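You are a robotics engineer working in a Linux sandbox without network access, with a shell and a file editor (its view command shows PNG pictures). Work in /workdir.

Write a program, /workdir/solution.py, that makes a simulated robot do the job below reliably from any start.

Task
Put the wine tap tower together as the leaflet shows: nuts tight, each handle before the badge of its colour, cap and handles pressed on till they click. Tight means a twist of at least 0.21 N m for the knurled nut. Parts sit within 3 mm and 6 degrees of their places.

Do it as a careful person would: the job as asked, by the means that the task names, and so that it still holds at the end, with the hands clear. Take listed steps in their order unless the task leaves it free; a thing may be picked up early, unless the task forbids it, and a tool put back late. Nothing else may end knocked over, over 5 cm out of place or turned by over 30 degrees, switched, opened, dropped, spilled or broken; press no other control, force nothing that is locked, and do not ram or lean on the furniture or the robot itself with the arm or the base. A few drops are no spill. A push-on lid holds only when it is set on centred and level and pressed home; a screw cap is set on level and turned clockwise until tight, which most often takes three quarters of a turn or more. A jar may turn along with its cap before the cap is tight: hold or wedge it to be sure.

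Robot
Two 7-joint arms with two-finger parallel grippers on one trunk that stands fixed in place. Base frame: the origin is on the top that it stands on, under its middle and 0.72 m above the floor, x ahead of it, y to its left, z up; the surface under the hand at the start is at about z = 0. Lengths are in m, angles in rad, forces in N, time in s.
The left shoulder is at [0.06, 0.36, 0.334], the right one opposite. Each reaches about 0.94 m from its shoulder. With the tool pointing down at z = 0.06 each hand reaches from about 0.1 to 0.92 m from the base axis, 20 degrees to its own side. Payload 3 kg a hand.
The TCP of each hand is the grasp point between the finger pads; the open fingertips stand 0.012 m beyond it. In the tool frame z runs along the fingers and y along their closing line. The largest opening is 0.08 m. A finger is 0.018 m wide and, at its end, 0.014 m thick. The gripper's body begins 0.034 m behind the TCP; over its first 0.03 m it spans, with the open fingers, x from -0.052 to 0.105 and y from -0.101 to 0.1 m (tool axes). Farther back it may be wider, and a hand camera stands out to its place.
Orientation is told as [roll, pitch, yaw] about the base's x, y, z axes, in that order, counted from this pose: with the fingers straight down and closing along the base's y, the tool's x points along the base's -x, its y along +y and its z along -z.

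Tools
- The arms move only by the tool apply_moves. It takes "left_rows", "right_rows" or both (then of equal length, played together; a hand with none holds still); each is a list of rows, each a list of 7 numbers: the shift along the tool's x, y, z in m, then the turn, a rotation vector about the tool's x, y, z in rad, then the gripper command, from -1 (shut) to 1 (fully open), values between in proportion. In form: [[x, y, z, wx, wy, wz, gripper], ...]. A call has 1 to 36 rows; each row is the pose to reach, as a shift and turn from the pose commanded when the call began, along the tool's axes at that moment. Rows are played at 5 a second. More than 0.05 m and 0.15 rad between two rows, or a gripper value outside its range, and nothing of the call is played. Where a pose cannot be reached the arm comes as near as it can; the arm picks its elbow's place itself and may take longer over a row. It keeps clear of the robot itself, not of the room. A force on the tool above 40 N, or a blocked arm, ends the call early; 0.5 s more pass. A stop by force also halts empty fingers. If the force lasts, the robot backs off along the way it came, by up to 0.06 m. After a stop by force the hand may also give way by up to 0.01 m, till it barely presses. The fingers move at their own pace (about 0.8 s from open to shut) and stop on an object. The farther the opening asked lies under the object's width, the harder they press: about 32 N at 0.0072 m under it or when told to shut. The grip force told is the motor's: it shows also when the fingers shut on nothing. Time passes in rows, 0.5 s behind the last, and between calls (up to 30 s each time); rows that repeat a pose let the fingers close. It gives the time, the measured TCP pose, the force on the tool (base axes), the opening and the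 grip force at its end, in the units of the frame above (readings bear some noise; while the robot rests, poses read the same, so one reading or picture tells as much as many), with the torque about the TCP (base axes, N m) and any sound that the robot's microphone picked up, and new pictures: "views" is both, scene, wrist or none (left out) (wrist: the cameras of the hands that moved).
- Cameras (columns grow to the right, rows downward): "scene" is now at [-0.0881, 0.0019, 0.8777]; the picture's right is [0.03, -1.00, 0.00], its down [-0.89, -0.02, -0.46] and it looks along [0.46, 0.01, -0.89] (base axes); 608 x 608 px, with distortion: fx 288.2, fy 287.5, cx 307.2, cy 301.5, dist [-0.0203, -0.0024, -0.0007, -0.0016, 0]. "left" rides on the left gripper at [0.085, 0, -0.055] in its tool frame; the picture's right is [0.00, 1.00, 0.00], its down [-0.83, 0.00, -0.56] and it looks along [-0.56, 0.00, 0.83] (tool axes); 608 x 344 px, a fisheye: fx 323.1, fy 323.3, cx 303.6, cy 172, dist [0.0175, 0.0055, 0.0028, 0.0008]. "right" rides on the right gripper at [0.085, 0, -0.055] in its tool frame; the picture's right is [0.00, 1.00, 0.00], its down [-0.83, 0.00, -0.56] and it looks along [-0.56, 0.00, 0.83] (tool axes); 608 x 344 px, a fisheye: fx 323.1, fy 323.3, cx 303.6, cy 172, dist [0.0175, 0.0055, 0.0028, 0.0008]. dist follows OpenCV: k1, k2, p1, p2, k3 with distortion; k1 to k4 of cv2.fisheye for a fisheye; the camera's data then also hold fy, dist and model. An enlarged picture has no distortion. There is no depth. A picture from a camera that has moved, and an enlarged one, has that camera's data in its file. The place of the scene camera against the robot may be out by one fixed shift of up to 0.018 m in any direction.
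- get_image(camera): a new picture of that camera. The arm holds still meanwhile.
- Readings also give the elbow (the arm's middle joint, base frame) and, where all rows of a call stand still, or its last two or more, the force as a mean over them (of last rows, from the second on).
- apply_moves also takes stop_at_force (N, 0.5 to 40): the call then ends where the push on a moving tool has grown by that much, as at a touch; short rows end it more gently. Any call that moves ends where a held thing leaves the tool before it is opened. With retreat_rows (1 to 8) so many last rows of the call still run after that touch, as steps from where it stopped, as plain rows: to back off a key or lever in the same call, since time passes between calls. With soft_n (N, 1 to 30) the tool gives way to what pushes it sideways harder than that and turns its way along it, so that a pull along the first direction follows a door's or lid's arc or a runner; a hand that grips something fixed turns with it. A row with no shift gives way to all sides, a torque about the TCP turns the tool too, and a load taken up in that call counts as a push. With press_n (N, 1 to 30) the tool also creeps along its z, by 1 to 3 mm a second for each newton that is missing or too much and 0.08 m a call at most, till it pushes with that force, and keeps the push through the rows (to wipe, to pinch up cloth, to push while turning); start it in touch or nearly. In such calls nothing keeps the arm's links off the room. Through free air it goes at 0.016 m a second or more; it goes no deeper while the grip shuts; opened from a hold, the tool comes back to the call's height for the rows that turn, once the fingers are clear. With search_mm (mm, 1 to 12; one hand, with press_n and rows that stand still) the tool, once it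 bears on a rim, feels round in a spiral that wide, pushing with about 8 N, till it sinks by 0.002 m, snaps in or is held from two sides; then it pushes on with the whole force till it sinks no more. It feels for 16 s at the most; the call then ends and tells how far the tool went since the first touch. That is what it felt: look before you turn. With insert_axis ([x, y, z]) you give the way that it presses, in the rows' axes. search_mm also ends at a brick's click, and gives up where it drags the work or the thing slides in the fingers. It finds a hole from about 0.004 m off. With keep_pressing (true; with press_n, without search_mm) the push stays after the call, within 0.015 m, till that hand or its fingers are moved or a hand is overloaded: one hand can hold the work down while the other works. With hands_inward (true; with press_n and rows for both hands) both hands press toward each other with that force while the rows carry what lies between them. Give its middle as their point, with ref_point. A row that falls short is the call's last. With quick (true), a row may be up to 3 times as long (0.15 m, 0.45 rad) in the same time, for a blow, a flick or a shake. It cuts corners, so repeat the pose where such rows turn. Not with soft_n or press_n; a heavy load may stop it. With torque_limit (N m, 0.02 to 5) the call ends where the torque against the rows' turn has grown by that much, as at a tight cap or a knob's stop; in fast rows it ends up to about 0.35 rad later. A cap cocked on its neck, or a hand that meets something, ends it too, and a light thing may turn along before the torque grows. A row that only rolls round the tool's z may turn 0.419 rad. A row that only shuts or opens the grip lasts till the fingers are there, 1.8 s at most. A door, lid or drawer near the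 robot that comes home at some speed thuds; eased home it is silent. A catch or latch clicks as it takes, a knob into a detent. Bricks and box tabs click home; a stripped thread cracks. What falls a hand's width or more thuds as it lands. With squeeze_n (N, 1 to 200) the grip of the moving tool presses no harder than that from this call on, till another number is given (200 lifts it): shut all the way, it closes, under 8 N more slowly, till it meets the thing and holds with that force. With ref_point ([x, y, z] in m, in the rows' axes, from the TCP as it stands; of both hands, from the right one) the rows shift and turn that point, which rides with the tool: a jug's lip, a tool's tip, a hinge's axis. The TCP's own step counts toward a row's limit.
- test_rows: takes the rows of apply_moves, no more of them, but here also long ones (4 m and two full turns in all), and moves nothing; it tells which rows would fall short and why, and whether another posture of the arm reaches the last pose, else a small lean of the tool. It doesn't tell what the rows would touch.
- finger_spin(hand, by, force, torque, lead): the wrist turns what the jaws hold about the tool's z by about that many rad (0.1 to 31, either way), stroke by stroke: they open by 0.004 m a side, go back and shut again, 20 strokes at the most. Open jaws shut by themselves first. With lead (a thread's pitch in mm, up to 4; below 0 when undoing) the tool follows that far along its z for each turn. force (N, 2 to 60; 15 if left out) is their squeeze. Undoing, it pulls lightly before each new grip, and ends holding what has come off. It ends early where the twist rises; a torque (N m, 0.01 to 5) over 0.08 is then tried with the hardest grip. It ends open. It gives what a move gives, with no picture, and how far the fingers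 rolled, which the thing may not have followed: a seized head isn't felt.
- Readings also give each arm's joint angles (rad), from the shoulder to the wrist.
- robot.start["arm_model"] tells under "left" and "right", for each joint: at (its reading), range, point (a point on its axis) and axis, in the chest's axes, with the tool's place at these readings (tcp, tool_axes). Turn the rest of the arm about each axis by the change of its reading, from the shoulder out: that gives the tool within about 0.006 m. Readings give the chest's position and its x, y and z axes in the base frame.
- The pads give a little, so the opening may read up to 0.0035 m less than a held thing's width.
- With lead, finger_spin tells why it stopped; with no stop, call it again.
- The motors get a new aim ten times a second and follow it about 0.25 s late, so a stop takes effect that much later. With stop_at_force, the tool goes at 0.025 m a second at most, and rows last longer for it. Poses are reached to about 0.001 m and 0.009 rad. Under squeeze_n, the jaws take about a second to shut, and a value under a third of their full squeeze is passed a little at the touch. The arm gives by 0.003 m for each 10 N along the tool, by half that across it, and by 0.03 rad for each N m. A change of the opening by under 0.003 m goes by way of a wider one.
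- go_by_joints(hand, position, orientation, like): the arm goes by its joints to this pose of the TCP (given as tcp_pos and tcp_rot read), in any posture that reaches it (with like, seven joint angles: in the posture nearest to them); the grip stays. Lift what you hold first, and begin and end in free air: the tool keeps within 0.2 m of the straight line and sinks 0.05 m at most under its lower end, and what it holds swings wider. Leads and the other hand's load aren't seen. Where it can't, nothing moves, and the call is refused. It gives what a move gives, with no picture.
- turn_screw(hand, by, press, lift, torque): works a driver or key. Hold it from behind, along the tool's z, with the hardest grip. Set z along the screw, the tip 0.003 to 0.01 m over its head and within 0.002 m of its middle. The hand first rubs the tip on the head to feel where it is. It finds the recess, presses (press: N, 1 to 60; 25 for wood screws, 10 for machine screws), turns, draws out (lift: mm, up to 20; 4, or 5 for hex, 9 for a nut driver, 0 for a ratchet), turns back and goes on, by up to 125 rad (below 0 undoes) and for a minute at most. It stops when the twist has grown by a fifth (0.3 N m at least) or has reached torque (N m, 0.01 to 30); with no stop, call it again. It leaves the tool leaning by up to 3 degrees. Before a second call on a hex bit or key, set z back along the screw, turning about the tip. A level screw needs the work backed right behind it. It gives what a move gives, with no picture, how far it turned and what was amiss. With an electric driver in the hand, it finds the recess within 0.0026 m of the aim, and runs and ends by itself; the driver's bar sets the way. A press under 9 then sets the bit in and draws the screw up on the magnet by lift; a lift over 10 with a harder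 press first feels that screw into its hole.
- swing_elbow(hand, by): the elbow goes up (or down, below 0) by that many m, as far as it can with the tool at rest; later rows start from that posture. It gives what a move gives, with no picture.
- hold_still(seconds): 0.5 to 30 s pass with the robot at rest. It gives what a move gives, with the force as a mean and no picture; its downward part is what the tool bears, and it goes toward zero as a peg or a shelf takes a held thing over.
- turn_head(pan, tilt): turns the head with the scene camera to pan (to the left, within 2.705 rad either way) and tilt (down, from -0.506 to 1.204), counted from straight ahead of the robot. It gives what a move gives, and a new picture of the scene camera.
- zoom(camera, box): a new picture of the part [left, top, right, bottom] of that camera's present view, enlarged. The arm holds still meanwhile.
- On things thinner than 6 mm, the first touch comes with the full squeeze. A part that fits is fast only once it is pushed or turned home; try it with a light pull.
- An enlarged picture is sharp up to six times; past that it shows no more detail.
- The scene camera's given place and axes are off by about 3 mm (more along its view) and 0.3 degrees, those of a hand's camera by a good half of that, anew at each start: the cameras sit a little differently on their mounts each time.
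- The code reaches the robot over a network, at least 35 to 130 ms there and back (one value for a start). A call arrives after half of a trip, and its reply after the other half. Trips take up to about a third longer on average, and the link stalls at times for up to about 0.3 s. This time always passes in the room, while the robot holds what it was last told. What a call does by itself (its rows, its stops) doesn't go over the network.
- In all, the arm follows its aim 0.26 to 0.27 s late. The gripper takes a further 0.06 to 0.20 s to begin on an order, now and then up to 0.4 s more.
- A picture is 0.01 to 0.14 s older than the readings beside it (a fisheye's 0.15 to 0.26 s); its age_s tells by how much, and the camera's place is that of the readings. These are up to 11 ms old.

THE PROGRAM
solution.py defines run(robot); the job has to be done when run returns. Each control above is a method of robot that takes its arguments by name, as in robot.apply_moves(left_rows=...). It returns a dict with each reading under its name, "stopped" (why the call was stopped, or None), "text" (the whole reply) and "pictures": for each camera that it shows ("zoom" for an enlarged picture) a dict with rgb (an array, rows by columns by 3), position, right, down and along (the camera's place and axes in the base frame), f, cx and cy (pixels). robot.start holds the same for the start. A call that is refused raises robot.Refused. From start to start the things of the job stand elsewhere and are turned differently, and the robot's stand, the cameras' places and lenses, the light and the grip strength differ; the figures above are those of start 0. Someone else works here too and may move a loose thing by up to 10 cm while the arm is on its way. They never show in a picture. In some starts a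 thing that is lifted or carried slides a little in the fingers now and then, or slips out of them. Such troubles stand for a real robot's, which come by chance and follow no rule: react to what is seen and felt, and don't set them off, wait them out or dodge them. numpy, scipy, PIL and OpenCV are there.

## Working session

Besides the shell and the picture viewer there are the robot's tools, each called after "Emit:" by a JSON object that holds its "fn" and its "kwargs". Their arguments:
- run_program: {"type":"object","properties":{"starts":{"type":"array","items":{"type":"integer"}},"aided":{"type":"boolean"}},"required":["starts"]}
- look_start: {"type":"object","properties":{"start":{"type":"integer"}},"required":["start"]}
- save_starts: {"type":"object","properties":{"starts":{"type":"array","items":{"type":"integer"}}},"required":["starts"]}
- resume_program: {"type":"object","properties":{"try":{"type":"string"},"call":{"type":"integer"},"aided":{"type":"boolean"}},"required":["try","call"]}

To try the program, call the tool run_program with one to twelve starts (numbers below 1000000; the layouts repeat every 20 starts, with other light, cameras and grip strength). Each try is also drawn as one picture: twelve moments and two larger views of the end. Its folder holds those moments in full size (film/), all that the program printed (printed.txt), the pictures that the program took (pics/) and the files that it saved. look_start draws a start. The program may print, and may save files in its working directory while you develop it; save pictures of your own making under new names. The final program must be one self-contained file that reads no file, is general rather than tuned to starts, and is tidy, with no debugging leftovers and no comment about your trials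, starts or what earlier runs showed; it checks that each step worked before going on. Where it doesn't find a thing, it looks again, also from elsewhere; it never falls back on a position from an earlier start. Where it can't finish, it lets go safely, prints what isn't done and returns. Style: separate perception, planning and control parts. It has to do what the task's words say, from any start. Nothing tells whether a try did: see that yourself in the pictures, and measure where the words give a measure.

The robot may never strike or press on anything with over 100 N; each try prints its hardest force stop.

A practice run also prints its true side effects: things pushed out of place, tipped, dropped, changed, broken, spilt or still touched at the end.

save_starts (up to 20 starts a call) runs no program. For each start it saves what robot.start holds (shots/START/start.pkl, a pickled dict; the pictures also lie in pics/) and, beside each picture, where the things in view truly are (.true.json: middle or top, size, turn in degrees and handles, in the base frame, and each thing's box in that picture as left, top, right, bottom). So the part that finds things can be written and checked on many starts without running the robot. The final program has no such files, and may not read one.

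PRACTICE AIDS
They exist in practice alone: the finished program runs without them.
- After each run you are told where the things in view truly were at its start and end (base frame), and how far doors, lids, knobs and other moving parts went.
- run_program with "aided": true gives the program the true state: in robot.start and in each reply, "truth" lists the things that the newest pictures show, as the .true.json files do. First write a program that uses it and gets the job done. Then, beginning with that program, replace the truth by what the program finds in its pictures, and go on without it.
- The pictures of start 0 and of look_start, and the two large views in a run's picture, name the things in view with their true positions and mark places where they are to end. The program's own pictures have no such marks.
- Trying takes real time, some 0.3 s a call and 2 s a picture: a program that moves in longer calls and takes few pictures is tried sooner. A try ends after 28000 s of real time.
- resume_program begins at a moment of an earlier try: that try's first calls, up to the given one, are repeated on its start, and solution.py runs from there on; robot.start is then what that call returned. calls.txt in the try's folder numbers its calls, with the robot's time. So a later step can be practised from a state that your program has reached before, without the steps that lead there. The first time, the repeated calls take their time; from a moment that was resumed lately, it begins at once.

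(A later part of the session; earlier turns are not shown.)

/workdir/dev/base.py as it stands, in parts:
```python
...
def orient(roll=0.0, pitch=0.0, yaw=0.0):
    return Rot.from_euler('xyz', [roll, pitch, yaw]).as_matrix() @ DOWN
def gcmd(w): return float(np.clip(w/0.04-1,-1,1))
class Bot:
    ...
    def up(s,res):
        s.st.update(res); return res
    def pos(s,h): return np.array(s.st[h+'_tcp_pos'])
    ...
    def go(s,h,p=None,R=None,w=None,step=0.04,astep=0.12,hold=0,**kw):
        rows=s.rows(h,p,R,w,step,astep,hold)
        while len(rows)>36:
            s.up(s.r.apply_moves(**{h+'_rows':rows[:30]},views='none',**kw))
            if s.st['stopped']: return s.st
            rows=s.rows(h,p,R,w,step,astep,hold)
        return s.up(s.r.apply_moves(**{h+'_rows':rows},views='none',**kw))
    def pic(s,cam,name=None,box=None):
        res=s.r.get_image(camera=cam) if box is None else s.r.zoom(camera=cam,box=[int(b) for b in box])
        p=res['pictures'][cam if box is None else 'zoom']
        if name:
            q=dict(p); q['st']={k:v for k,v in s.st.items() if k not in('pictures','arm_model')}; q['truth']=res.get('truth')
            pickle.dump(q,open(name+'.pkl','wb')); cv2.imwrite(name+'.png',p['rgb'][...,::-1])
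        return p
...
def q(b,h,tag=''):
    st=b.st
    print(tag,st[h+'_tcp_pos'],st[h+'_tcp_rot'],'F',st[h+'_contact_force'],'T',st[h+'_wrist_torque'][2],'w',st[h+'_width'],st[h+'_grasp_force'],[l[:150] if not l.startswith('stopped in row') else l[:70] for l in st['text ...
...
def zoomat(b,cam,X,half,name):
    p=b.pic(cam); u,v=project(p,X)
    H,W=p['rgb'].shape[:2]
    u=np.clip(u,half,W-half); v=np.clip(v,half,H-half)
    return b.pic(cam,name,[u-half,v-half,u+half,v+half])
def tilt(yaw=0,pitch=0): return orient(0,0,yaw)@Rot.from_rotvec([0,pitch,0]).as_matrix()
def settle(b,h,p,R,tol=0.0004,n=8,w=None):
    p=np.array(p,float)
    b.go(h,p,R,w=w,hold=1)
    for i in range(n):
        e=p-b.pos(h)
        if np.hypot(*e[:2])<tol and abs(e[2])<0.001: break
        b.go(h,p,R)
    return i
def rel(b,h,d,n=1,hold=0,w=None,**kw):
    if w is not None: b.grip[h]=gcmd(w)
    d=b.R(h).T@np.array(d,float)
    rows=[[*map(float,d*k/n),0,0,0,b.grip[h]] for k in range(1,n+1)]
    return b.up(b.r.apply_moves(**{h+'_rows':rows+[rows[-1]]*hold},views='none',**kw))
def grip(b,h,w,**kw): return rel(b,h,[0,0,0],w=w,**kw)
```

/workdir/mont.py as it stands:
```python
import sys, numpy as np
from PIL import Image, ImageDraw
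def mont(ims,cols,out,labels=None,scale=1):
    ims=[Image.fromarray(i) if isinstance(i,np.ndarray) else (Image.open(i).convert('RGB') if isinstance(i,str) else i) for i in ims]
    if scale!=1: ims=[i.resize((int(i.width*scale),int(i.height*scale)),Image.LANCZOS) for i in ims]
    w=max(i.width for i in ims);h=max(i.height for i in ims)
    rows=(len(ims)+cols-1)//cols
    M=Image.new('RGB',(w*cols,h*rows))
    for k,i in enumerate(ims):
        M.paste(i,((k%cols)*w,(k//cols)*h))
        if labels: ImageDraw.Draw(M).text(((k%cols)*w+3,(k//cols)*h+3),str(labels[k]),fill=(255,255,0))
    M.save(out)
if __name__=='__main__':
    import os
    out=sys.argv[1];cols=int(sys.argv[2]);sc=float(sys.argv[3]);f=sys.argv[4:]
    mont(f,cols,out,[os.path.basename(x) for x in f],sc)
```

View /tmp/m.png

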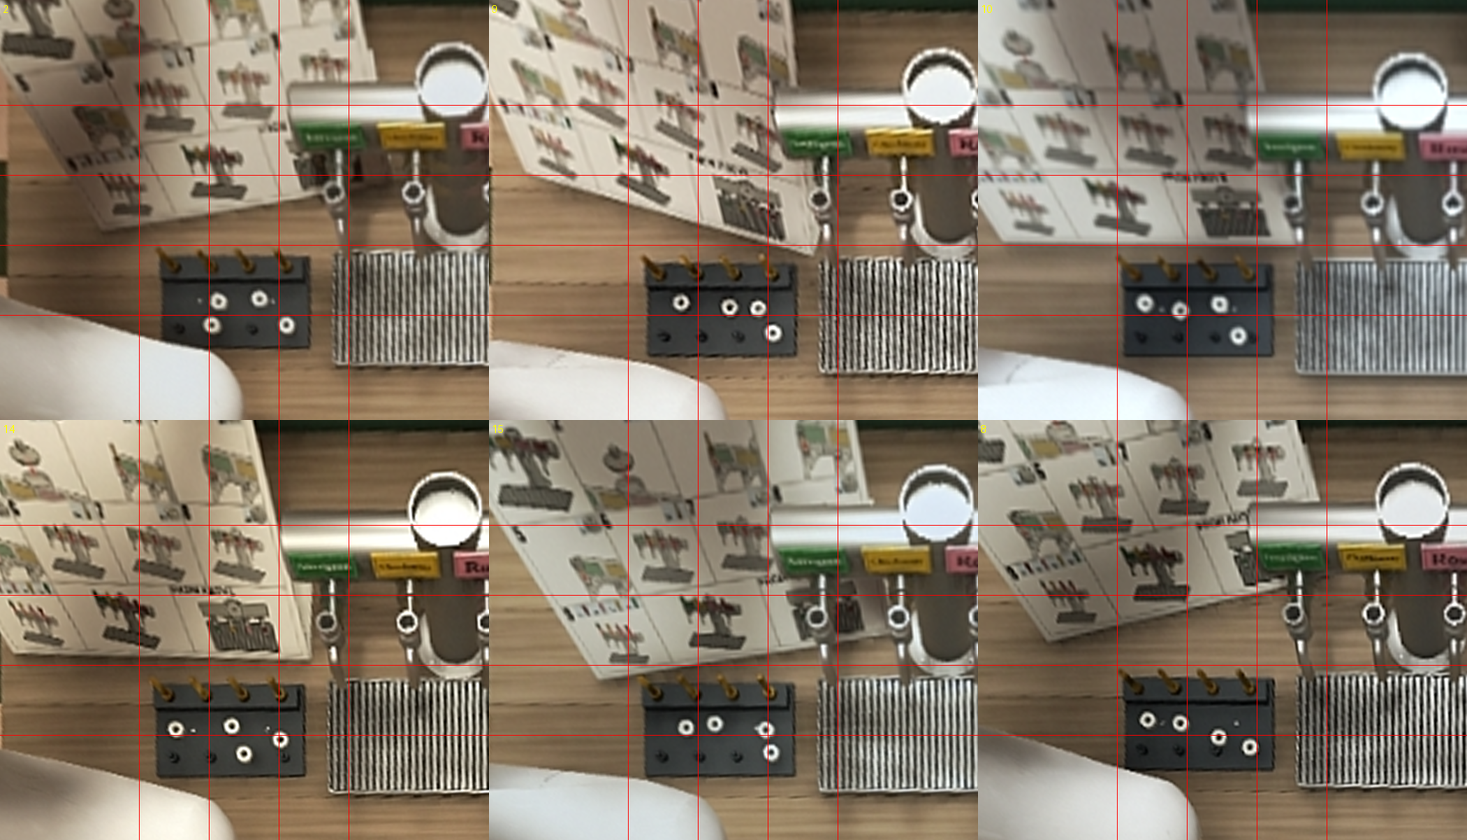

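```bash
cd /workdir; cat > dev/e12.py <<'E'
def run(robot):
    b=Bot(robot);h='left'
    b.up(robot.hold_still(seconds=0.5))
    T=np.array([0.334,0.182,0.205])
    q(b,h)
    b.go(h,T+[0,0,0.07],tilt(-2.5,0)); b.go(h,T+[0,0,0.07],tilt(-1.2,0));b.go(h,T+[0,0,0.07],tilt(0,0)); q(b,h)
    R=tilt()
    settle(b,h,T+[0,0,0.03],R,w=0.042)
    settle(b,h,T+[0,0,0.011],R); q(b,h)
    grip(b,h,0);q(b,h,'grip')
    for lim in (0.15,0.25,0.35):
        rows=[[0,0,0,0,0,0.03*k,-1] for k in range(1,15)]
        b.up(robot.apply_moves(left_rows=rows,torque_limit=lim,views='none')); q(b,h,f'lim{lim}')
        b.up(robot.hold_still(seconds=1)); q(b,h,'  hold')
        grip(b,h,0.042);q(b,h,'  open');grip(b,h,0);q(b,h,'  shut')
    grip(b,h,0.044)
    rel(b,h,[0,0,0.15],5)
    b.go(h,[0.40,0.48,0.62],tilt(0,0));q(b,h)
    h='right'
    b.grip[h]=gcmd(0.04)
    R=tilt(0,0.25)
    H=np.array([0.324,-0.296,0.088])
    b.go(h,H+[0,0,0.25],R);q(b,h)
    b.go(h,H+[0,0,0.06],R,hold=2);q(b,h)
    zoomat(b,h,H-[0,0,0.03],150,'h1')
    settle(b,h,H+[0,0,0.02],R);q(b,h)
    b.go(h,H-[0,0,0.013],R,step=0.005,stop_at_force=3);q(b,h)
    settle(b,h,H-[0,0,0.013],R)
    grip(b,h,0);q(b,h,'grip')
    G=b.pos(h)-H
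    b.pic(h,'h2')
    rel(b,h,[0,0,0.04],8,stop_at_force=10);q(b,h,'lift')
    b.go(h,[0.324,-0.296,0.36],R);q(b,h)
    b.pic('scene','hs',[330,220,430,320])
    b.go(h,[0.334,0.182,0.36],R);q(b,h)
    tip=np.array([0.334,0.182,0.241])
    settle(b,h,tip+[0,0,0.085]+G,R);q(b,h)
    b.pic(h,'h3')
    zoomat(b,h,tip+[0,0,0.01],60,'h4')
    ax=(b.R(h).T@[0,0,-1]).tolist()
    rel(b,h,[0,0,-0.04],16,stop_at_force=3); q(b,h,'touch'); print('top',b.pos(h)[2]-G[2])
    for f in (5,10,15,20,25):
        rel(b,h,[0,0,0],hold=4,press_n=f,insert_axis=ax); q(b,h,f'press{f}'); print('top',b.pos(h)[2]-G[2],[t for t in b.st['truth'] if 'green' in t['name']])
        if 'heard' in b.st['text']: break
    zoomat(b,h,tip+[0,0,0.01],120,'h5')
    grip(b,h,0.044)
    rel(b,h,[0,0,0.06],4,hold=2)
    zoomat(b,h,tip+[0,0,0.01],120,'h6')
E
sh dev/mk.sh dev/e12.py; cat dev/mk.sh
```

```text
#!/bin/bash
cd /workdir; cat dev/base.py "$@" > solution.py
```

Emit:
{"fn": "resume_program", "kwargs": {"try": "016_start5", "call": 123, "aided": true}}

```text
start 5: the program ran to its end; ended at 323 s after 66 calls; force stops 0; side effects: none; picture: runs/017_start5/film.png
truly, at the start (base frame, m): brass lever middle [0.344, 0.448, 0.038], turned -90.0 degrees; nylon washer middle [0.307, 0.436, 0.012], turned -120.0 degrees; brass lever middle [0.344, 0.396, 0.038], turned -90.0 degrees; nylon washer middle [0.307, 0.337, 0.012], turned -97.0 degrees; brass lever middle [0.344, 0.344, 0.038], turned -90.0 degrees; nylon washer middle [0.266, 0.329, 0.016], turned -87.0 degrees; brass lever middle [0.344, 0.292, 0.038], turned -90.0 degrees; nylon washer middle [0.264, 0.292, 0.02], turned -90.0 degrees; knurled nut middle [0.257, -0.196, 0.019], turned -89.0 degrees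; green handle middle [0.324, -0.296, 0.048], turned -90.0 degrees; knurled nut middle [0.244, -0.244, 0.019], turned -90.0 degrees; yellow handle middle [0.324, -0.192, 0.048], turned -90.0 degrees; knurled nut middle [0.249, -0.297, 0.019], turned -94.0 degrees; pink handle middle [0.324, -0.348, 0.048], turned -90.0 degrees; knurled nut middle [0.257, -0.358, 0.019], turned -84.0 degrees; red handle middle [0.324, -0.244, 0.048], turned -90.0 degrees
truly, at the end (base frame, m): brass lever middle [0.344, 0.448, 0.038], turned -90.0 degrees; nylon washer middle [0.307, 0.436, 0.012], turned -120.0 degrees; brass lever middle [0.344, 0.396, 0.038], turned -90.0 degrees; nylon washer middle [0.307, 0.337, 0.012], turned -97.0 degrees; brass lever middle [0.334, 0.182, 0.212], turned -95.0 degrees; nylon washer middle [0.266, 0.329, 0.016], turned -87.0 degrees; brass lever middle [0.344, 0.292, 0.038], turned -90.0 degrees; knurled nut middle [0.257, -0.196, 0.019], turned -89.0 degrees; green handle middle [0.334, 0.182, 0.261], turned -90.0 degrees; knurled nut middle [0.244, -0.244, 0.019], turned -90.0 degrees; yellow handle middle [0.324, -0.192, 0.048], turned -90.0 degrees; knurled nut middle [0.249, -0.297, 0.019], turned -94.0 degrees; pink handle middle [0.324, -0.348, 0.048], turned -90.0 degrees; knurled nut middle [0.334, 0.182, 0.206], turned -90.0 degrees; red handle middle [0.324, -0.244, 0.048], turned -90.0 degrees; tower cap middle [0.402, -0.25, 0.031], turned -90.0 degrees
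, 0.5, 0.0] T -0.03 w 0.0416 0.2 []
  shut [0.3336, 0.1821, 0.2159] [0.0, 0.002, -0.267] F [-0.1, -0.4, 0.0] T -0.08 w 0.0306 25.5 []
 [0.4012, 0.4791, 0.6169] [-0.005, 0.002, 0.0] F [0.0, -0.1, 0.5] T 0.01 w 0.0437 0.1 []
 [0.3249, -0.2962, 0.3354] [0.0, 0.249, 0.0] F [-0.1, 0.2, 0.8] T 0.04 w 0.0398 0.1 []
 [0.3237, -0.2966, 0.1522] [0.0, 0.249, 0.0] F [-0.2, -0.7, -0.7] T 0.0 w 0.0398 0.1 []
 [0.3238, -0.2963, 0.1077] [0.0, 0.25, 0.0] F [-0.3, -0.4, 0.0] T -0.01 w 0.0398 0.1 []
 [0.3241, -0.2957, 0.0754] [0.0, 0.25, 0.0] F [-0.3, 0.3, -0.7] T 0.02 w 0.0398 0.1 []
grip [0.3239, -0.2959, 0.0741] [0.0, 0.248, 0.0] F [0.5, 0.2, 0.2] T -0.01 w 0.0242 26.2 []
lift [0.3229, -0.2958, 0.1146] [0.0, 0.249, 0.0] F [1.1, -0.3, -0.6] T 0.02 w 0.0242 25.7 []
 [0.3228, -0.2965, 0.3596] [0.0, 0.249, 0.0] F [0.3, 0.1, -0.3] T 0.0 w 0.0242 25.2 []
 [0.3354, 0.1831, 0.3611] [-0.002, 0.249, 0.0] F [-0.6, 0.0, 0.0] T 0.06 w 0.0242 26.0 []
 [0.3337, 0.1823, 0.3125] [0.0, 0.248, 0.0] F [0.3, -1.1, -0.4] T -0.03 w 0.0242 25.9 []
touch [0.3334, 0.1825, 0.2876] [0.0, 0.248, 0.0] F [-0.1, -0.4, -1.4] T -0.01 w 0.0242 25.7 ['heard: snap', 'stopped in row 12 (right hand): the force on the tool changed by as mu']
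top 0.3015
press5 [0.3333, 0.1822, 0.2874] [0.004, 0.249, 0.0] F [-0.7, -0.5, 3.2] T 0.01 w 0.0242 26.5 []
top 0.3013 [{'name': 'green handle', 'centre': [0.333, 0.182, 0.261], 'size': [0.026, 0.026, 0.08], 'yaw': -90.0, 'tilt': 0, 'foot_top_z': [0.221, 0.301]}]
press10 [0.3331, 0.1825, 0.2874] [0.002, 0.249, 0.0] F [1.2, -1.0, 10.4] T 0.04 w 0.0242 26.5 []
top 0.3013 [{'name': 'green handle', 'centre': [0.333, 0.182, 0.261], 'size': [0.026, 0.026, 0.08], 'yaw': -90.0, 'tilt': 0, 'foot_top_z': [0.221, 0.301]}]
press15 [0.3335, 0.1829, 0.2873] [0.005, 0.249, 0.002] F [0.3, -1.0, 15.0] T 0.0 w 0.0242 25.7 []
top 0.3012 [{'name': 'green handle', 'centre': [0.334, 0.183, 0.261], 'size': [0.026, 0.026, 0.08], 'yaw': -90.0, 'tilt': 0, 'foot_top_z': [0.221, 0.301]}]
press20 [0.3337, 0.1835, 0.2873] [0.007, 0.249, 0.002] F [-0.1, -0.4, 17.8] T 0.01 w 0.0242 25.8 []
top 0.3012 [{'name': 'green handle', 'centre': [0.334, 0.183, 0.261], 'size': [0.026, 0.026, 0.08], 'yaw': -90.0, 'tilt': 1, 'foot_top_z': [0.221, 0.301]}]
press25 [0.3339, 0.1837, 0.2871] [0.012, 0.246, 0.002] F [1.4, -0.7, 24.1] T 0.01 w 0.0242 25.8 []
top 0.30100000000000005 [{'name': 'green handle', 'centre': [0.334, 0.183, 0.261], 'size': [0.026, 0.026, 0.08], 'yaw': -90.0, 'tilt': 1, 'foot_top_z': [0.221, 0.301]}]
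```

```bash
cd /workdir; head -16 runs/017_start5/printed.txt; cd runs/017_start5; python3 ../../mont.py /tmp/m.png 4 0.66 h1.png h2.png hs.png h3.png h4.png h5.png h6.png
```

```text
 [0.3332, 0.1816, 0.2657] [-0.01, 0.003, 1.086] F [-0.4, -0.6, 0.7] T -0.02 w 0.0436 0.0 []
 [0.333, 0.1824, 0.2763] [-0.002, -0.001, 0.002] F [-0.5, -0.1, 0.2] T -0.03 w 0.0436 0.1 []
 [0.3338, 0.1822, 0.216] [-0.002, 0.0, -0.003] F [0.6, 0.0, -0.2] T 0.01 w 0.0418 0.0 []
grip [0.3338, 0.182, 0.216] [-0.002, 0.0, -0.003] F [-1.0, -0.3, 0.6] T 0.03 w 0.0319 25.6 []
lim0.15 [0.3341, 0.182, 0.216] [-0.002, 0.0, -0.021] F [0.5, -0.8, -0.6] T -0.22 w 0.0319 25.7 ['stopped in row 2 (left hand): the torque grew by the amount asked; the']
  hold [0.3341, 0.182, 0.216] [-0.002, 0.002, -0.016] F [0.2, -1.3, 0.2] T -0.01 w 0.0318 25.8 []
  open [0.3341, 0.182, 0.216] [-0.002, 0.002, -0.016] F [-0.3, -0.1, 0.4] T -0.01 w 0.0418 0.0 []
  shut [0.3341, 0.182, 0.216] [-0.002, 0.002, -0.016] F [-0.3, 0.5, -0.3] T 0.01 w 0.0316 26.0 []
lim0.25 [0.3334, 0.1821, 0.2159] [0.0, 0.002, -0.25] F [0.2, 0.0, 0.5] T -0.11 w 0.031 26.1 ['stopped in row 10 (left hand): the torque grew by the amount asked; th']
  hold [0.3334, 0.1821, 0.2159] [0.0, 0.002, -0.244] F [0.1, -0.8, -0.3] T -0.07 w 0.0309 26.2 []
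  open [0.3334, 0.1821, 0.2159] [0.0, 0.002, -0.244] F [-0.5, -0.1, 0.2] T -0.03 w 0.0416 0.1 []
  shut [0.3334, 0.1821, 0.2159] [0.0, 0.002, -0.244] F [0.8, -0.4, -0.7] T -0.02 w 0.0306 25.9 []
lim0.35 [0.3335, 0.1821, 0.2159] [0.0, 0.002, -0.274] F [-1.5, 1.0, 0.0] T -0.22 w 0.0305 25.6 ['stopped in row 3 (left hand): the torque grew by the amount asked; the']
  hold [0.3335, 0.1821, 0.2159] [0.0, 0.002, -0.267] F [0.3, 0.4, 0.5] T -0.11 w 0.0311 26.5 []
  open [0.3336, 0.1821, 0.2158] [0.0, 0.002, -0.267] F [-0.4, 0.5, 0.0] T -0.03 w 0.0416 0.2 []
  shut [0.3336, 0.1821, 0.2159] [0.0, 0.002, -0.267] F [-0.1, -0.4, 0.0] T -0.08 w 0.0306 25.5 []
```

View /tmp/m.png

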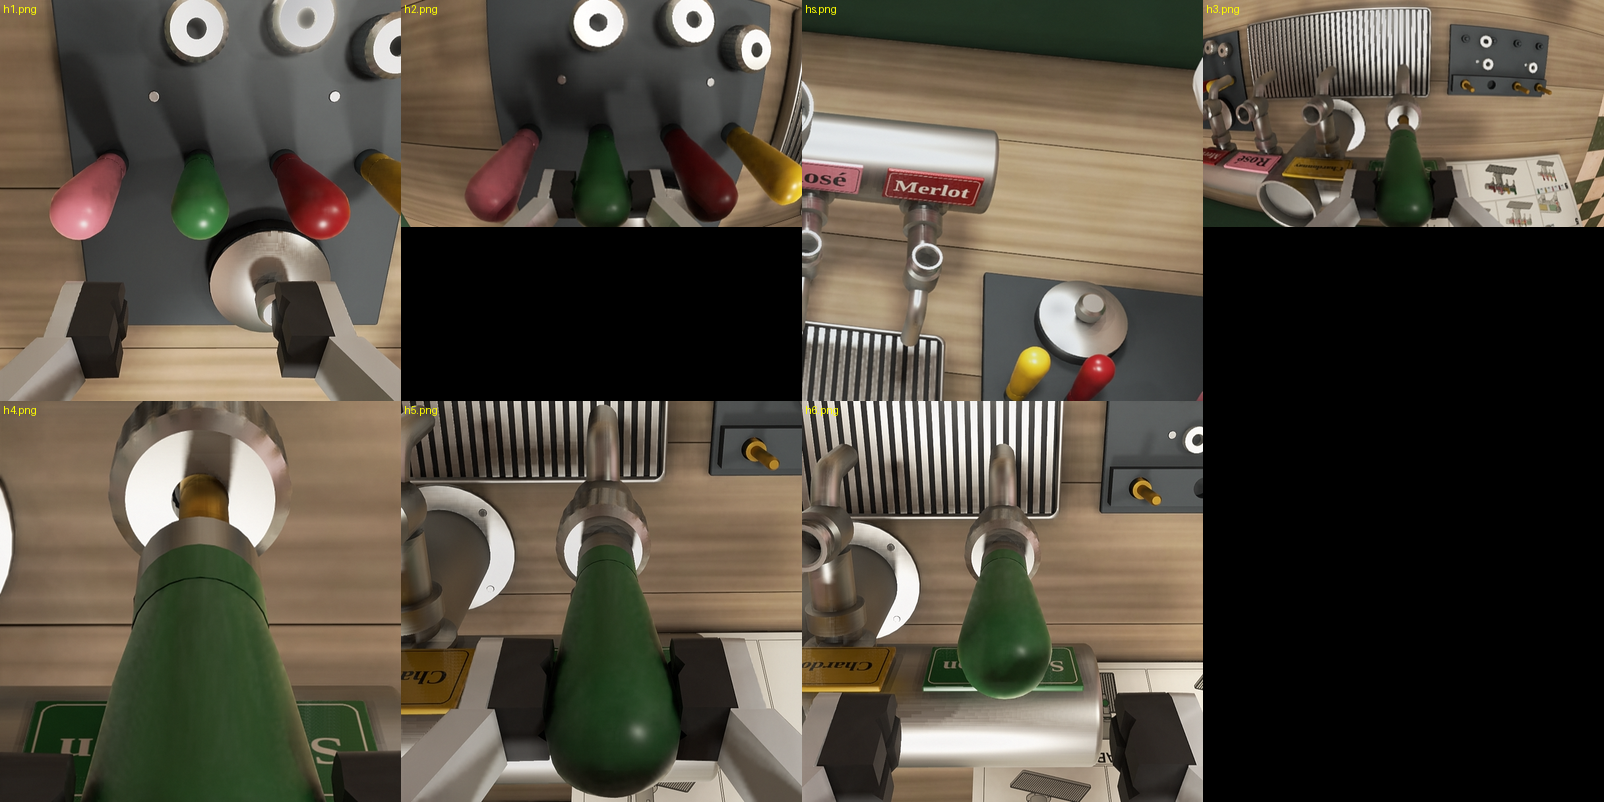

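```bash
cd /workdir; cat > dev/e13.py <<'E'
def run(robot):
    b=Bot(robot);h='left'
    T=np.array([0.334,0.182,0.205])
    nut=lambda:[(t['centre'],t['yaw']) for t in b.st['truth'] if 'nut' in t['name'] and t['centre'][2]>0.1]
    z=0.223;tot=0
    for k in range(14):
        b.go(h,[0.334,0.182,z],tilt(0.6),w=0.042,astep=0.149,hold=1)
        settle(b,h,[0.334,0.182,z],tilt(0.6))
        b.grip[h]=-1
        b.up(robot.apply_moves(left_rows=[[0,0,0,0,0,0,-1]],squeeze_n=10,views='none'));q(b,h,'shut')
        n=11
        rows=[[0,0,0.0002+0.002*0.2*i/6.283,0,0,0.2*i,-1] for i in range(1,n+1)]
        b.up(robot.apply_moves(left_rows=rows,torque_limit=0.1,views='none'));q(b,h,'turn');print(nut())
        d=0.6-b.st[h+'_tcp_rot'][2];tot+=d;z-=0.002*d/6.283
        st=b.st['stopped']
        grip(b,h,0.042)
        if st: break
    print('total',tot)
    b.go(h,b.pos(h),tilt(0.6),w=0.042,astep=0.149,hold=1)
    b.grip[h]=-1
    for sq,lim in ((5,1.5),(10,1.5),(200,0.3),(200,0.3),(200,0.45),(200,0.6),(200,0.8),(200,1.5)):
        b.up(robot.apply_moves(left_rows=[[0,0,0,0,0,0,-1]],squeeze_n=sq,views='none'));q(b,h,f'shut {sq} {lim}')
        rows=[[0,0,0,0,0,0.02*k,-1] for k in range(1,16)]
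        b.up(robot.apply_moves(left_rows=rows,torque_limit=lim,views='none')); q(b,h,f'lim{lim}');print(nut())
        grip(b,h,0.042)
E
sh dev/mk.sh dev/e13.py
```

```text
(no output)
```

Emit:
{"fn": "resume_program", "kwargs": {"try": "016_start5", "call": 118, "aided": true}}

```text
start 5: the program ran to its end; ended at 331 s after 110 calls; force stops 0; side effects: none; picture: runs/018_start5/film.png
truly, at the start (base frame, m): brass lever middle [0.344, 0.448, 0.038], turned -90.0 degrees; nylon washer middle [0.307, 0.436, 0.012], turned -120.0 degrees; brass lever middle [0.344, 0.396, 0.038], turned -90.0 degrees; nylon washer middle [0.307, 0.337, 0.012], turned -97.0 degrees; brass lever middle [0.344, 0.344, 0.038], turned -90.0 degrees; nylon washer middle [0.266, 0.329, 0.016], turned -87.0 degrees; brass lever middle [0.344, 0.292, 0.038], turned -90.0 degrees; nylon washer middle [0.264, 0.292, 0.02], turned -90.0 degrees; knurled nut middle [0.257, -0.196, 0.019], turned -89.0 degrees; green handle middle [0.324, -0.296, 0.048], turned -90.0 degrees; knurled nut middle [0.244, -0.244, 0.019], turned -90.0 degrees; yellow handle middle [0.324, -0.192, 0.048], turned -90.0 degrees; knurled nut middle [0.249, -0.297, 0.019], turned -94.0 degrees; pink handle middle [0.324, -0.348, 0.048], turned -90.0 degrees; knurled nut middle [0.257, -0.358, 0.019], turned -84.0 degrees; red handle middle [0.324, -0.244, 0.048], turned -90.0 degrees
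truly, at the end (base frame, m): brass lever middle [0.344, 0.448, 0.038], turned -90.0 degrees; nylon washer middle [0.307, 0.436, 0.012], turned -120.0 degrees; brass lever middle [0.344, 0.396, 0.038], turned -90.0 degrees; nylon washer middle [0.307, 0.337, 0.012], turned -97.0 degrees; brass lever middle [0.334, 0.183, 0.212], turned -95.0 degrees; nylon washer middle [0.266, 0.329, 0.016], turned -87.0 degrees; brass lever middle [0.344, 0.292, 0.038], turned -90.0 degrees; knurled nut middle [0.257, -0.196, 0.019], turned -89.0 degrees; green handle middle [0.324, -0.296, 0.048], turned -90.0 degrees; knurled nut middle [0.244, -0.244, 0.019], turned -90.0 degrees; yellow handle middle [0.324, -0.192, 0.048], turned -90.0 degrees; knurled nut middle [0.249, -0.297, 0.019], turned -94.0 degrees; pink handle middle [0.324, -0.348, 0.048], turned -90.0 degrees; knurled nut middle [0.334, 0.182, 0.206], turned -92.0 degrees; red handle middle [0.324, -0.244, 0.048], turned -90.0 degrees; tower cap middle [0.402, -0.25, 0.031], turned -90.0 degrees
n [0.3339, 0.1831, 0.2166] [0.002, 0.005, -1.6] F [-0.5, 0.9, -0.2] T -0.04 w 0.0313 8.7 []
[([0.334, 0.182, 0.206], -77.0)]
shut [0.3338, 0.182, 0.2159] [0.002, 0.0, 0.597] F [-0.1, -0.1, -0.2] T -0.02 w 0.0313 10.3 []
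turn [0.3335, 0.1819, 0.2159] [0.0, 0.0, 0.386] F [-0.1, -1.2, -0.3] T -0.07 w 0.0309 9.3 ['stopped in row 3 (left hand): the torque grew by the amount asked; the']
[([0.334, 0.182, 0.206], -83.0)]
total 20.040999999999997
shut 5 1.5 [0.3339, 0.1819, 0.2166] [0.002, 0.0, 0.604] F [-0.1, 1.0, 0.0] T 0.0 w 0.0317 5.6 []
lim1.5 [0.3335, 0.1817, 0.2155] [0.001, -0.001, 0.309] F [-0.5, 4.0, 1.8] T 0.08 w 0.0313 6.0 []
[([0.334, 0.182, 0.206], -84.0)]
shut 10 1.5 [0.3335, 0.1817, 0.2154] [0.001, -0.001, 0.309] F [0.5, -0.1, 1.3] T 0.03 w 0.0312 10.1 []
lim1.5 [0.3331, 0.1819, 0.2153] [0.0, -0.004, 0.005] F [0.6, 1.2, 0.0] T 0.03 w 0.0321 11.6 []
[([0.334, 0.182, 0.206], -84.0)]
shut 200 0.3 [0.3331, 0.1819, 0.2153] [0.0, -0.004, 0.005] F [0.2, 0.9, 0.2] T 0.0 w 0.0317 25.8 []
lim0.3 [0.3334, 0.182, 0.2154] [0.0, -0.002, -0.21] F [-0.9, 1.9, 0.9] T -0.03 w 0.0304 25.9 ['stopped in row 12 (left hand): the torque grew by the amount asked; th']
[([0.334, 0.182, 0.206], -87.0)]
shut 200 0.3 [0.3334, 0.182, 0.2154] [0.0, -0.002, -0.21] F [-0.3, 0.4, 0.7] T 0.0 w 0.0309 26.0 []
lim0.3 [0.3335, 0.182, 0.2154] [0.0, -0.002, -0.222] F [-0.2, 0.8, 1.1] T -0.12 w 0.0309 25.4 ['stopped in row 3 (left hand): the torque grew by the amount asked; the']
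[([0.334, 0.182, 0.206], -88.0)]
shut 200 0.45 [0.3335, 0.182, 0.2153] [0.0, -0.002, -0.22] F [0.3, 0.3, -0.1] T 0.0 w 0.0307 25.9 []
lim0.45 [0.3335, 0.182, 0.2153] [0.0, -0.002, -0.276] F [-0.4, -0.6, -0.1] T 0.03 w 0.0307 26.1 ['stopped in row 5 (left hand): the torque grew by the amount asked; the']
[([0.334, 0.182, 0.206], -90.0)]
shut 200 0.6 [0.3335, 0.182, 0.2153] [0.0, -0.004, -0.276] F [0.0, -0.1, 0.6] T 0.12 w 0.0305 26.0 []
lim0.6 [0.3337, 0.1821, 0.2153] [0.0, -0.002, -0.569] F [0.1, -0.3, 0.2] T 0.2 w 0.0316 26.1 []
[([0.334, 0.182, 0.206], -92.0)]
shut 200 0.8 [0.3331, 0.1825, 0.2157] [0.0, -0.002, -0.578] F [-0.5, 1.8, 0.0] T -0.02 w 0.0318 26.0 []
lim0.8 [0.3339, 0.182, 0.2155] [0.0, 0.0, -0.861] F [-0.6, -0.5, -0.1] T 0.29 w 0.0311 25.5 []
[([0.334, 0.182, 0.206], -92.0)]
shut 200 1.5 [0.3339, 0.182, 0.2155] [0.0, 0.0, -0.876] F [0.3, 0.3, 0.0] T 0.05 w 0.0313 26.0 []
lim1.5 [0.3339, 0.1821, 0.2155] [0.001, 0.002, -1.168] F [3.7, 2.7, 0.6] T 0.09 w 0.0318 25.8 []
[([0.334, 0.182, 0.206], -92.0)]
```

```bash
cd /workdir; cut -c1-190 runs/018_start5/printed.txt
```

```text
shut [0.3339, 0.1818, 0.2237] [0.003, 0.007, 0.595] F [0.3, 0.2, -0.2] T 0.0 w 0.0315 10.2 []
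turn [0.334, 0.1822, 0.2224] [-0.002, 0.003, -1.604] F [-1.7, 0.8, 3.4] T -0.02 w 0.0309 8.9 []
[([0.334, 0.182, 0.212], 163.0)]
shut [0.334, 0.182, 0.2226] [0.005, -0.007, 0.597] F [0.5, -0.5, 0.6] T -0.02 w 0.0315 10.0 []
turn [0.3339, 0.1817, 0.2221] [0.0, 0.002, -1.606] F [-4.7, -0.4, 1.6] T 0.05 w 0.0305 8.7 []
[([0.334, 0.182, 0.211], 43.0)]
shut [0.3338, 0.1821, 0.2224] [0.004, 0.004, 0.599] F [0.2, 0.0, 0.5] T 0.02 w 0.0315 10.1 []
turn [0.334, 0.183, 0.2215] [-0.002, 0.003, -1.606] F [2.1, 4.4, 2.0] T 0.02 w 0.0309 9.7 []
[([0.334, 0.182, 0.21], -77.0)]
shut [0.3344, 0.182, 0.2204] [-0.002, 0.0, 0.601] F [-0.3, 0.2, 0.3] T 0.01 w 0.0317 10.5 []
turn [0.3339, 0.1824, 0.2198] [-0.002, 0.007, -1.604] F [-1.2, 3.5, 0.3] T 0.03 w 0.0308 8.5 []
[([0.334, 0.182, 0.21], 163.0)]
shut [0.3341, 0.182, 0.2202] [0.0, -0.004, 0.602] F [0.3, -0.7, -0.2] T 0.03 w 0.0314 10.4 []
turn [0.334, 0.1815, 0.2195] [0.002, 0.004, -1.602] F [-0.3, -3.7, 3.8] T 0.02 w 0.0308 8.7 []
[([0.334, 0.182, 0.209], 43.0)]
shut [0.3339, 0.1819, 0.2199] [-0.002, -0.002, 0.6] F [0.0, -0.5, 0.6] T -0.01 w 0.0314 10.3 []
turn [0.334, 0.1818, 0.2195] [-0.002, 0.0, -1.602] F [-0.8, -1.2, 0.0] T -0.04 w 0.0307 8.7 []
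[([0.334, 0.182, 0.208], -77.0)]
shut [0.3347, 0.1824, 0.2191] [0.0, -0.003, 0.599] F [4.6, -3.7, 0.0] T -0.07 w 0.0315 10.2 []
turn [0.3341, 0.1819, 0.218] [0.002, -0.001, -1.606] F [-0.6, 0.7, 3.5] T 0.03 w 0.0308 9.0 []
[([0.334, 0.182, 0.208], 163.0)]
shut [0.3348, 0.1824, 0.2186] [0.0, -0.002, 0.607] F [0.4, -0.5, -0.3] T 0.0 w 0.0313 10.3 []
turn [0.334, 0.1811, 0.218] [-0.002, -0.007, -1.597] F [-3.8, -3.4, 1.5] T -0.06 w 0.0309 8.5 []
[([0.334, 0.182, 0.207], 44.0)]
shut [0.334, 0.182, 0.2175] [0.004, -0.002, 0.602] F [0.4, -0.4, 1.2] T -0.01 w 0.0314 10.3 []
turn [0.3339, 0.1831, 0.2166] [0.002, 0.005, -1.6] F [-0.5, 0.9, -0.2] T -0.04 w 0.0313 8.7 []
[([0.334, 0.182, 0.206], -77.0)]
shut [0.3338, 0.182, 0.2159] [0.002, 0.0, 0.597] F [-0.1, -0.1, -0.2] T -0.02 w 0.0313 10.3 []
turn [0.3335, 0.1819, 0.2159] [0.0, 0.0, 0.386] F [-0.1, -1.2, -0.3] T -0.07 w 0.0309 9.3 ['stopped in row 3 (left hand): the torque grew by the amount asked; the']
[([0.334, 0.182, 0.206], -83.0)]
total 20.040999999999997
shut 5 1.5 [0.3339, 0.1819, 0.2166] [0.002, 0.0, 0.604] F [-0.1, 1.0, 0.0] T 0.0 w 0.0317 5.6 []
lim1.5 [0.3335, 0.1817, 0.2155] [0.001, -0.001, 0.309] F [-0.5, 4.0, 1.8] T 0.08 w 0.0313 6.0 []
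[([0.334, 0.182, 0.206], -84.0)]
shut 10 1.5 [0.3335, 0.1817, 0.2154] [0.001, -0.001, 0.309] F [0.5, -0.1, 1.3] T 0.03 w 0.0312 10.1 []
lim1.5 [0.3331, 0.1819, 0.2153] [0.0, -0.004, 0.005] F [0.6, 1.2, 0.0] T 0.03 w 0.0321 11.6 []
[([0.334, 0.182, 0.206], -84.0)]
shut 200 0.3 [0.3331, 0.1819, 0.2153] [0.0, -0.004, 0.005] F [0.2, 0.9, 0.2] T 0.0 w 0.0317 25.8 []
lim0.3 [0.3334, 0.182, 0.2154] [0.0, -0.002, -0.21] F [-0.9, 1.9, 0.9] T -0.03 w 0.0304 25.9 ['stopped in row 12 (left hand): the torque grew by the amount asked; th']
[([0.334, 0.182, 0.206], -87.0)]
shut 200 0.3 [0.3334, 0.182, 0.2154] [0.0, -0.002, -0.21] F [-0.3, 0.4, 0.7] T 0.0 w 0.0309 26.0 []
lim0.3 [0.3335, 0.182, 0.2154] [0.0, -0.002, -0.222] F [-0.2, 0.8, 1.1] T -0.12 w 0.0309 25.4 ['stopped in row 3 (left hand): the torque grew by the amount asked; the']
[([0.334, 0.182, 0.206], -88.0)]
shut 200 0.45 [0.3335, 0.182, 0.2153] [0.0, -0.002, -0.22] F [0.3, 0.3, -0.1] T 0.0 w 0.0307 25.9 []
lim0.45 [0.3335, 0.182, 0.2153] [0.0, -0.002, -0.276] F [-0.4, -0.6, -0.1] T 0.03 w 0.0307 26.1 ['stopped in row 5 (left hand): the torque grew by the amount asked; the']
[([0.334, 0.182, 0.206], -90.0)]
shut 200 0.6 [0.3335, 0.182, 0.2153] [0.0, -0.004, -0.276] F [0.0, -0.1, 0.6] T 0.12 w 0.0305 26.0 []
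lim0.6 [0.3337, 0.1821, 0.2153] [0.0, -0.002, -0.569] F [0.1, -0.3, 0.2] T 0.2 w 0.0316 26.1 []
[([0.334, 0.182, 0.206], -92.0)]
shut 200 0.8 [0.3331, 0.1825, 0.2157] [0.0, -0.002, -0.578] F [-0.5, 1.8, 0.0] T -0.02 w 0.0318 26.0 []
lim0.8 [0.3339, 0.182, 0.2155] [0.0, 0.0, -0.861] F [-0.6, -0.5, -0.1] T 0.29 w 0.0311 25.5 []
[([0.334, 0.182, 0.206], -92.0)]
shut 200 1.5 [0.3339, 0.182, 0.2155] [0.0, 0.0, -0.876] F [0.3, 0.3, 0.0] T 0.05 w 0.0313 26.0 []
lim1.5 [0.3339, 0.1821, 0.2155] [0.001, 0.002, -1.168] F [3.7, 2.7, 0.6] T 0.09 w 0.0318 25.8 []
[([0.334, 0.182, 0.206], -92.0)]
```

```bash
cd /workdir; ls runs/*/*.pkl | tr '\n' ' '; cat dev/e7.py | head -60
```

```text
runs/003_start5/a1.pkl runs/003_start5/a2.pkl runs/003_start5/a3.pkl runs/003_start5/a4.pkl runs/003_start5/a5.pkl runs/003_start5/a6.pkl runs/005_start5/h1.pkl runs/005_start5/h2.pkl runs/005_start5/h3.pkl runs/005_start5/h4.pkl runs/005_start5/t1.pkl runs/005_start5/t2.pkl runs/005_start5/t3.pkl runs/005_start5/t4.pkl runs/006_start5/s1.pkl runs/006_start5/s2.pkl runs/007_start5/c0.pkl runs/007_start5/c1.pkl runs/007_start5/c2.pkl runs/007_start5/c3.pkl runs/007_start5/c4.pkl runs/007_start5/c5.pkl runs/007_start5/c6.pkl runs/007_start5/w0.pkl runs/007_start5/w1.pkl runs/007_start5/w2.pkl runs/007_start5/w3.pkl runs/007_start5/w4.pkl runs/007_start5/w5.pkl runs/007_start5/w6.pkl runs/008_start5/cap1.pkl runs/008_start5/cap2.pkl runs/008_start5/han1.pkl runs/008_start5/lev1.pkl runs/008_start5/lt.pkl runs/008_start5/lt2.pkl runs/008_start5/nut1.pkl runs/008_start5/peg.pkl runs/008_start5/rt.pkl runs/008_start5/sc.pkl runs/008_start5/wash1.pkl runs/008_start5/wash2.pkl runs/009_start5/cap0.pkl runs/009_start5/cap1.pkl runs/009_start5/cap2.pkl runs/009_start5/g1.pkl runs/009_start5/g2.pkl runs/009_start5/g3.pkl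 runs/009_start5/g4.pkl runs/009_start5/g5.pkl runs/009_start5/g6.pkl runs/010_start5/g1.pkl runs/010_start5/g2.pkl runs/010_start5/g3.pkl runs/010_start5/g4.pkl runs/010_start5/g5.pkl runs/010_start5/g6.pkl runs/010_start5/g7.pkl runs/010_start5/g8.pkl runs/011_start5/g1.pkl runs/011_start5/g2.pkl runs/011_start5/g3.pkl runs/011_start5/sc.pkl runs/011_start5/side.pkl runs/011_start5/side2.pkl runs/012_start5/g1.pkl runs/012_start5/g2.pkl runs/012_start5/g3.pkl runs/012_start5/sc.pkl runs/012_start5/side.pkl runs/012_start5/side2.pkl runs/013_start5/a.pkl runs/013_start5/b.pkl runs/013_start5/c.pkl runs/015_start5/g1.pkl runs/015_start5/g2.pkl runs/015_start5/g3.pkl runs/015_start5/sc.pkl runs/015_start5/w1.pkl runs/015_start5/w2.pkl runs/016_start5/n1.pkl runs/016_start5/n2.pkl runs/017_start5/h1.pkl runs/017_start5/h2.pkl runs/017_start5/h3.pkl runs/017_start5/h4.pkl runs/017_start5/h5.pkl runs/017_start5/h6.pkl runs/017_start5/hs.pkl def run(robot):
    b=Bot(robot);h='left'
    b.go('right',[0.55,-0.35,0.45],orient())
    R=tilt(0,0.3)
    b.go(h,[0.37,0.33,0.36],R)
    settle(b,h,[0.344,0.344,0.09],R,w=0.024); q(b,h)
    settle(b,h,[0.344,0.344,0.056],R); q(b,h)
    grip(b,h,0);q(b,h,'grip')
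    G=b.pos(h)-[0.344,0.344,0.067]
    rel(b,h,[0,0,0.04],4); q(b,h)
    b.go(h,[0.35,0.33,0.30],R)
    zoomat(b,h,b.pos(h)-[0,0,0.018],110,'g1')
    T=np.array([0.334,0.182,0.205])
    settle(b,h,T+[G[0],0,0.059+0.005+G[2]],R); q(b,h)
    zoomat(b,h,b.pos(h)-[0,0,0.025],110,'g2')
    rel(b,h,[0,0,-0.04],16,stop_at_force=3); q(b,h,'touch')
    print('tip z',b.pos(h)[2]-G[2])
    zoomat(b,h,b.pos(h)-[0,0,0.025],110,'g3')
    for f in (4,8):
        rel(b,h,[0,0,0],hold=4,press_n=f,insert_axis=(b.R(h).T@[0,0,-1]).tolist()); q(b,h,f'press{f}')
    rel(b,h,[0,0,0.002])
    grip(b,h,0.03);q(b,h)
    rel(b,h,[0,0,0.05],4); q(b,h)
    b.go(h,b.pos(h),R,hold=2)
    zoomat(b,h,T+[0,0,0.02],70,'g4')
    R=tilt(0,0.45)
    b.go(h,[0.33,0.32,0.30],R)
    W=np.array([0.264,0.292,0.02])
    settle(b,h,W+[0,0,0.04],R,w=0.03); q(b,h)
    settle(b,h,W+[0,0,0.008],R); q(b,h)
    grip(b,h,0);q(b,h,'grip')
    G=b.pos(h)-W
    rel(b,h,[0,0,0.03],4); q(b,h)
    b.go(h,[0.28,0.31,0.12],R)
    b.go(h,[0.33,0.31,0.30],R)
    zoomat(b,h,b.pos(h)-G,70,'g5')
    settle(b,h,T+[G[0],0,0.037+0.008+G[2]],R); q(b,h)
    zoomat(b,h,b.pos(h)-G,70,'g6')
    rel(b,h,[0,0,-0.05],20,stop_at_force=3); q(b,h,'touch')
    print('washer z',b.pos(h)[2]-G[2])
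    zoomat(b,h,b.pos(h)-G,110,'g7')
    for f in (4,8):
        rel(b,h,[0,0,0],hold=4,press_n=f,insert_axis=(b.R(h).T@[0,0,-1]).tolist()); q(b,h,f'press{f}')
    rel(b,h,[0,0,0.002])
    grip(b,h,0.036);q(b,h)
    rel(b,h,[0,0,0.07],4); q(b,h)
    b.go(h,b.pos(h),tilt(),hold=2)
    zoomat(b,h,T+[0,0,0.02],70,'g8')
```

```bash
cd /workdir; cat > dev/e14.py <<'E'
CAM=np.array([0.085,0,-0.055]);AL=np.array([-0.56,0,0.83])
def side(b,h,X,yaw,d,half,name,el=0.0):
    R=tilt(yaw,-0.977+el)
    P=np.array(X)-R@AL*d-R@CAM
    b.go(h,P+[0,0,0.0],R,w=0.08,hold=3);q(b,h)
    zoomat(b,h,X,half,name)
def run(robot):
    b=Bot(robot)
    b.go('right',[0.45,-0.35,0.5],orient());b.go('left',[0.45,0.35,0.5],orient())
    h='left';R=tilt(0,0.2)
    b.go(h,[0.35,0.344,0.36],R)
    settle(b,h,[0.344,0.344,0.09],R,w=0.024)
    settle(b,h,[0.344,0.344,0.062],R); grip(b,h,0);q(b,h,'grip')
    G=b.pos(h)-[0.344,0.344,0.038]
    rel(b,h,[0,0,0.04],4); b.go(h,[0.35,0.34,0.4],R);b.go(h,[0.45,0.12,0.5],tilt(np.pi/2-np.pi,0),hold=2)
    b.go('right',[0.45,-0.2,0.5],tilt(0.8,-0.5))
    side(b,'right',b.pos(h)-[0,0,G[2]],np.pi/2,0.17,75,'lever')
    b.go('right',[0.45,-0.25,0.5],tilt(0.8,-0.5));b.go('right',[0.45,-0.35,0.5],orient())
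    b.go(h,[0.35,0.34,0.4],R);settle(b,h,[0.344,0.344,0.10],R);rel(b,h,[0,0,-0.04],16,stop_at_force=3);grip(b,h,0.024);rel(b,h,[0,0,0.05],3);b.go(h,[0.35,0.34,0.4],R);b.go(h,[0.45,0.35,0.5],orient())
    h='right'
    for name,H,R,w,half in (('handle',np.array([0.324,-0.296,0.075]),tilt(0,0.2),0.04,100),('cap',np.array([0.402,-0.25,0.046]),tilt(np.pi/2,0),0.04,100)):
        b.go(h,H+[0,0,0.28],R,w=w)
        b.go(h,H+[0,0,0.06],R)
        b.go(h,H,R,step=0.005,stop_at_force=3);settle(b,h,H,R);grip(b,h,0);q(b,h,'grip')
        rel(b,h,[0,0,0.05],8,stop_at_force=10);b.go(h,H+[0,0,0.33],R)
        b.go(h,[0.45,-0.12,0.5],tilt(np.pi/2,R is None or (0.2 if name=='handle' else 0)),hold=2)
        b.go('left',[0.45,0.25,0.5],tilt(-0.8,-0.5))
        side(b,'left',b.pos(h)-[0,0,0.027 if name=='handle' else 0.015],-np.pi/2,0.18,half,name)
        b.go('left',[0.45,0.25,0.5],tilt(-0.8,-0.5));b.go('left',[0.45,0.35,0.5],orient())
        b.go(h,H+[0,0,0.33],R);settle(b,h,H+[0,0,0.04],R);rel(b,h,[0,0,-0.042],16,stop_at_force=3);grip(b,h,w);rel(b,h,[0,0,0.05],3);b.go(h,H+[0,0,0.28],R)
E
sh dev/mk.sh dev/e14.py
```

```text
(no output)
```

Emit:
{"fn": "run_program", "kwargs": {"starts": [0], "aided": true}}

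```text
start 0: the program ran to its end; ended at 143 s after 89 calls; force stops 3, the hardest at 48 N; side effects: none; picture: runs/019_start0/film.png
truly, at the start (base frame, m): brass lever middle [0.344, 0.448, 0.038], turned -90.0 degrees; nylon washer middle [0.281, 0.437, 0.012], turned -94.0 degrees; brass lever middle [0.344, 0.396, 0.038], turned -90.0 degrees; nylon washer middle [0.284, 0.399, 0.012], turned -91.0 degrees; brass lever middle [0.344, 0.344, 0.038], turned -90.0 degrees; nylon washer middle [0.302, 0.331, 0.012], turned -107.0 degrees; brass lever middle [0.344, 0.292, 0.038], turned -90.0 degrees; nylon washer middle [0.264, 0.292, 0.02], turned -90.0 degrees; knurled nut middle [0.266, -0.184, 0.019], turned -88.0 degrees; green handle middle [0.324, -0.296, 0.048], turned -90.0 degrees; knurled nut middle [0.272, -0.242, 0.019], turned -94.0 degrees; yellow handle middle [0.324, -0.192, 0.048], turned -90.0 degrees; knurled nut middle [0.26, -0.293, 0.019], turned -84.0 degrees; pink handle middle [0.324, -0.348, 0.048], turned -90.0 degrees; knurled nut middle [0.272, -0.347, 0.019], turned -85.0 degrees; red handle middle [0.324, -0.244, 0.048], turned -90.0 degrees
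truly, at the end (base frame, m): brass lever middle [0.344, 0.448, 0.038], turned -90.0 degrees; nylon washer middle [0.281, 0.437, 0.012], turned -94.0 degrees; brass lever middle [0.344, 0.396, 0.038], turned -90.0 degrees; nylon washer middle [0.284, 0.399, 0.012], turned -91.0 degrees; brass lever middle [0.345, 0.344, 0.038], turned -88.0 degrees; nylon washer middle [0.302, 0.331, 0.012], turned -107.0 degrees; brass lever middle [0.344, 0.292, 0.038], turned -90.0 degrees; nylon washer middle [0.264, 0.292, 0.02], turned -90.0 degrees; knurled nut middle [0.266, -0.184, 0.019], turned -88.0 degrees; green handle middle [0.324, -0.296, 0.048], turned -90.0 degrees; knurled nut middle [0.272, -0.242, 0.019], turned -94.0 degrees; yellow handle middle [0.324, -0.192, 0.048], turned -90.0 degrees; knurled nut middle [0.26, -0.293, 0.019], turned -84.0 degrees; pink handle middle [0.324, -0.348, 0.048], turned -90.0 degrees; knurled nut middle [0.272, -0.347, 0.019], turned -85.0 degrees; red handle middle [0.324, -0.244, 0.048], turned -90.0 degrees
grip [0.3431, 0.3448, 0.0619] [0.0, 0.197, 0.002] F [-0.2, -0.2, -0.1] T -0.01 w 0.0076 31.4 []
 [0.4498, 0.0431, 0.5158] [0.006, -0.981, 1.564] F [-0.1, -0.6, 0.0] T 0.01 w 0.0801 0.0 []
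grip [0.3244, -0.296, 0.0743] [0.003, 0.204, 0.001] F [-0.3, 0.1, 0.0] T -0.04 w 0.0245 32.7 []
 [0.4507, -0.0303, 0.5147] [0.005, -0.979, -1.576] F [-0.1, -0.5, 0.9] T 0.01 w 0.08 0.0 []
grip [0.403, -0.2498, 0.0521] [0.024, -0.003, 1.569] F [-0.6, 0.0, 1.3] T -0.02 w 0.0234 31.6 ['stops so far: 3, the hardest at 48 N']
 [0.4475, -0.0346, 0.5284] [0.005, -0.979, -1.571] F [0.0, -0.6, -0.3] T -0.01 w 0.08 0.0 ['stops so far: 3, the hardest at 48 N']
```

```bash
cd /workdir/runs/019_start0; python3 ../../mont.py /tmp/m.png 3 1 lever.png handle.png cap.png
```

```text
(no output)
```

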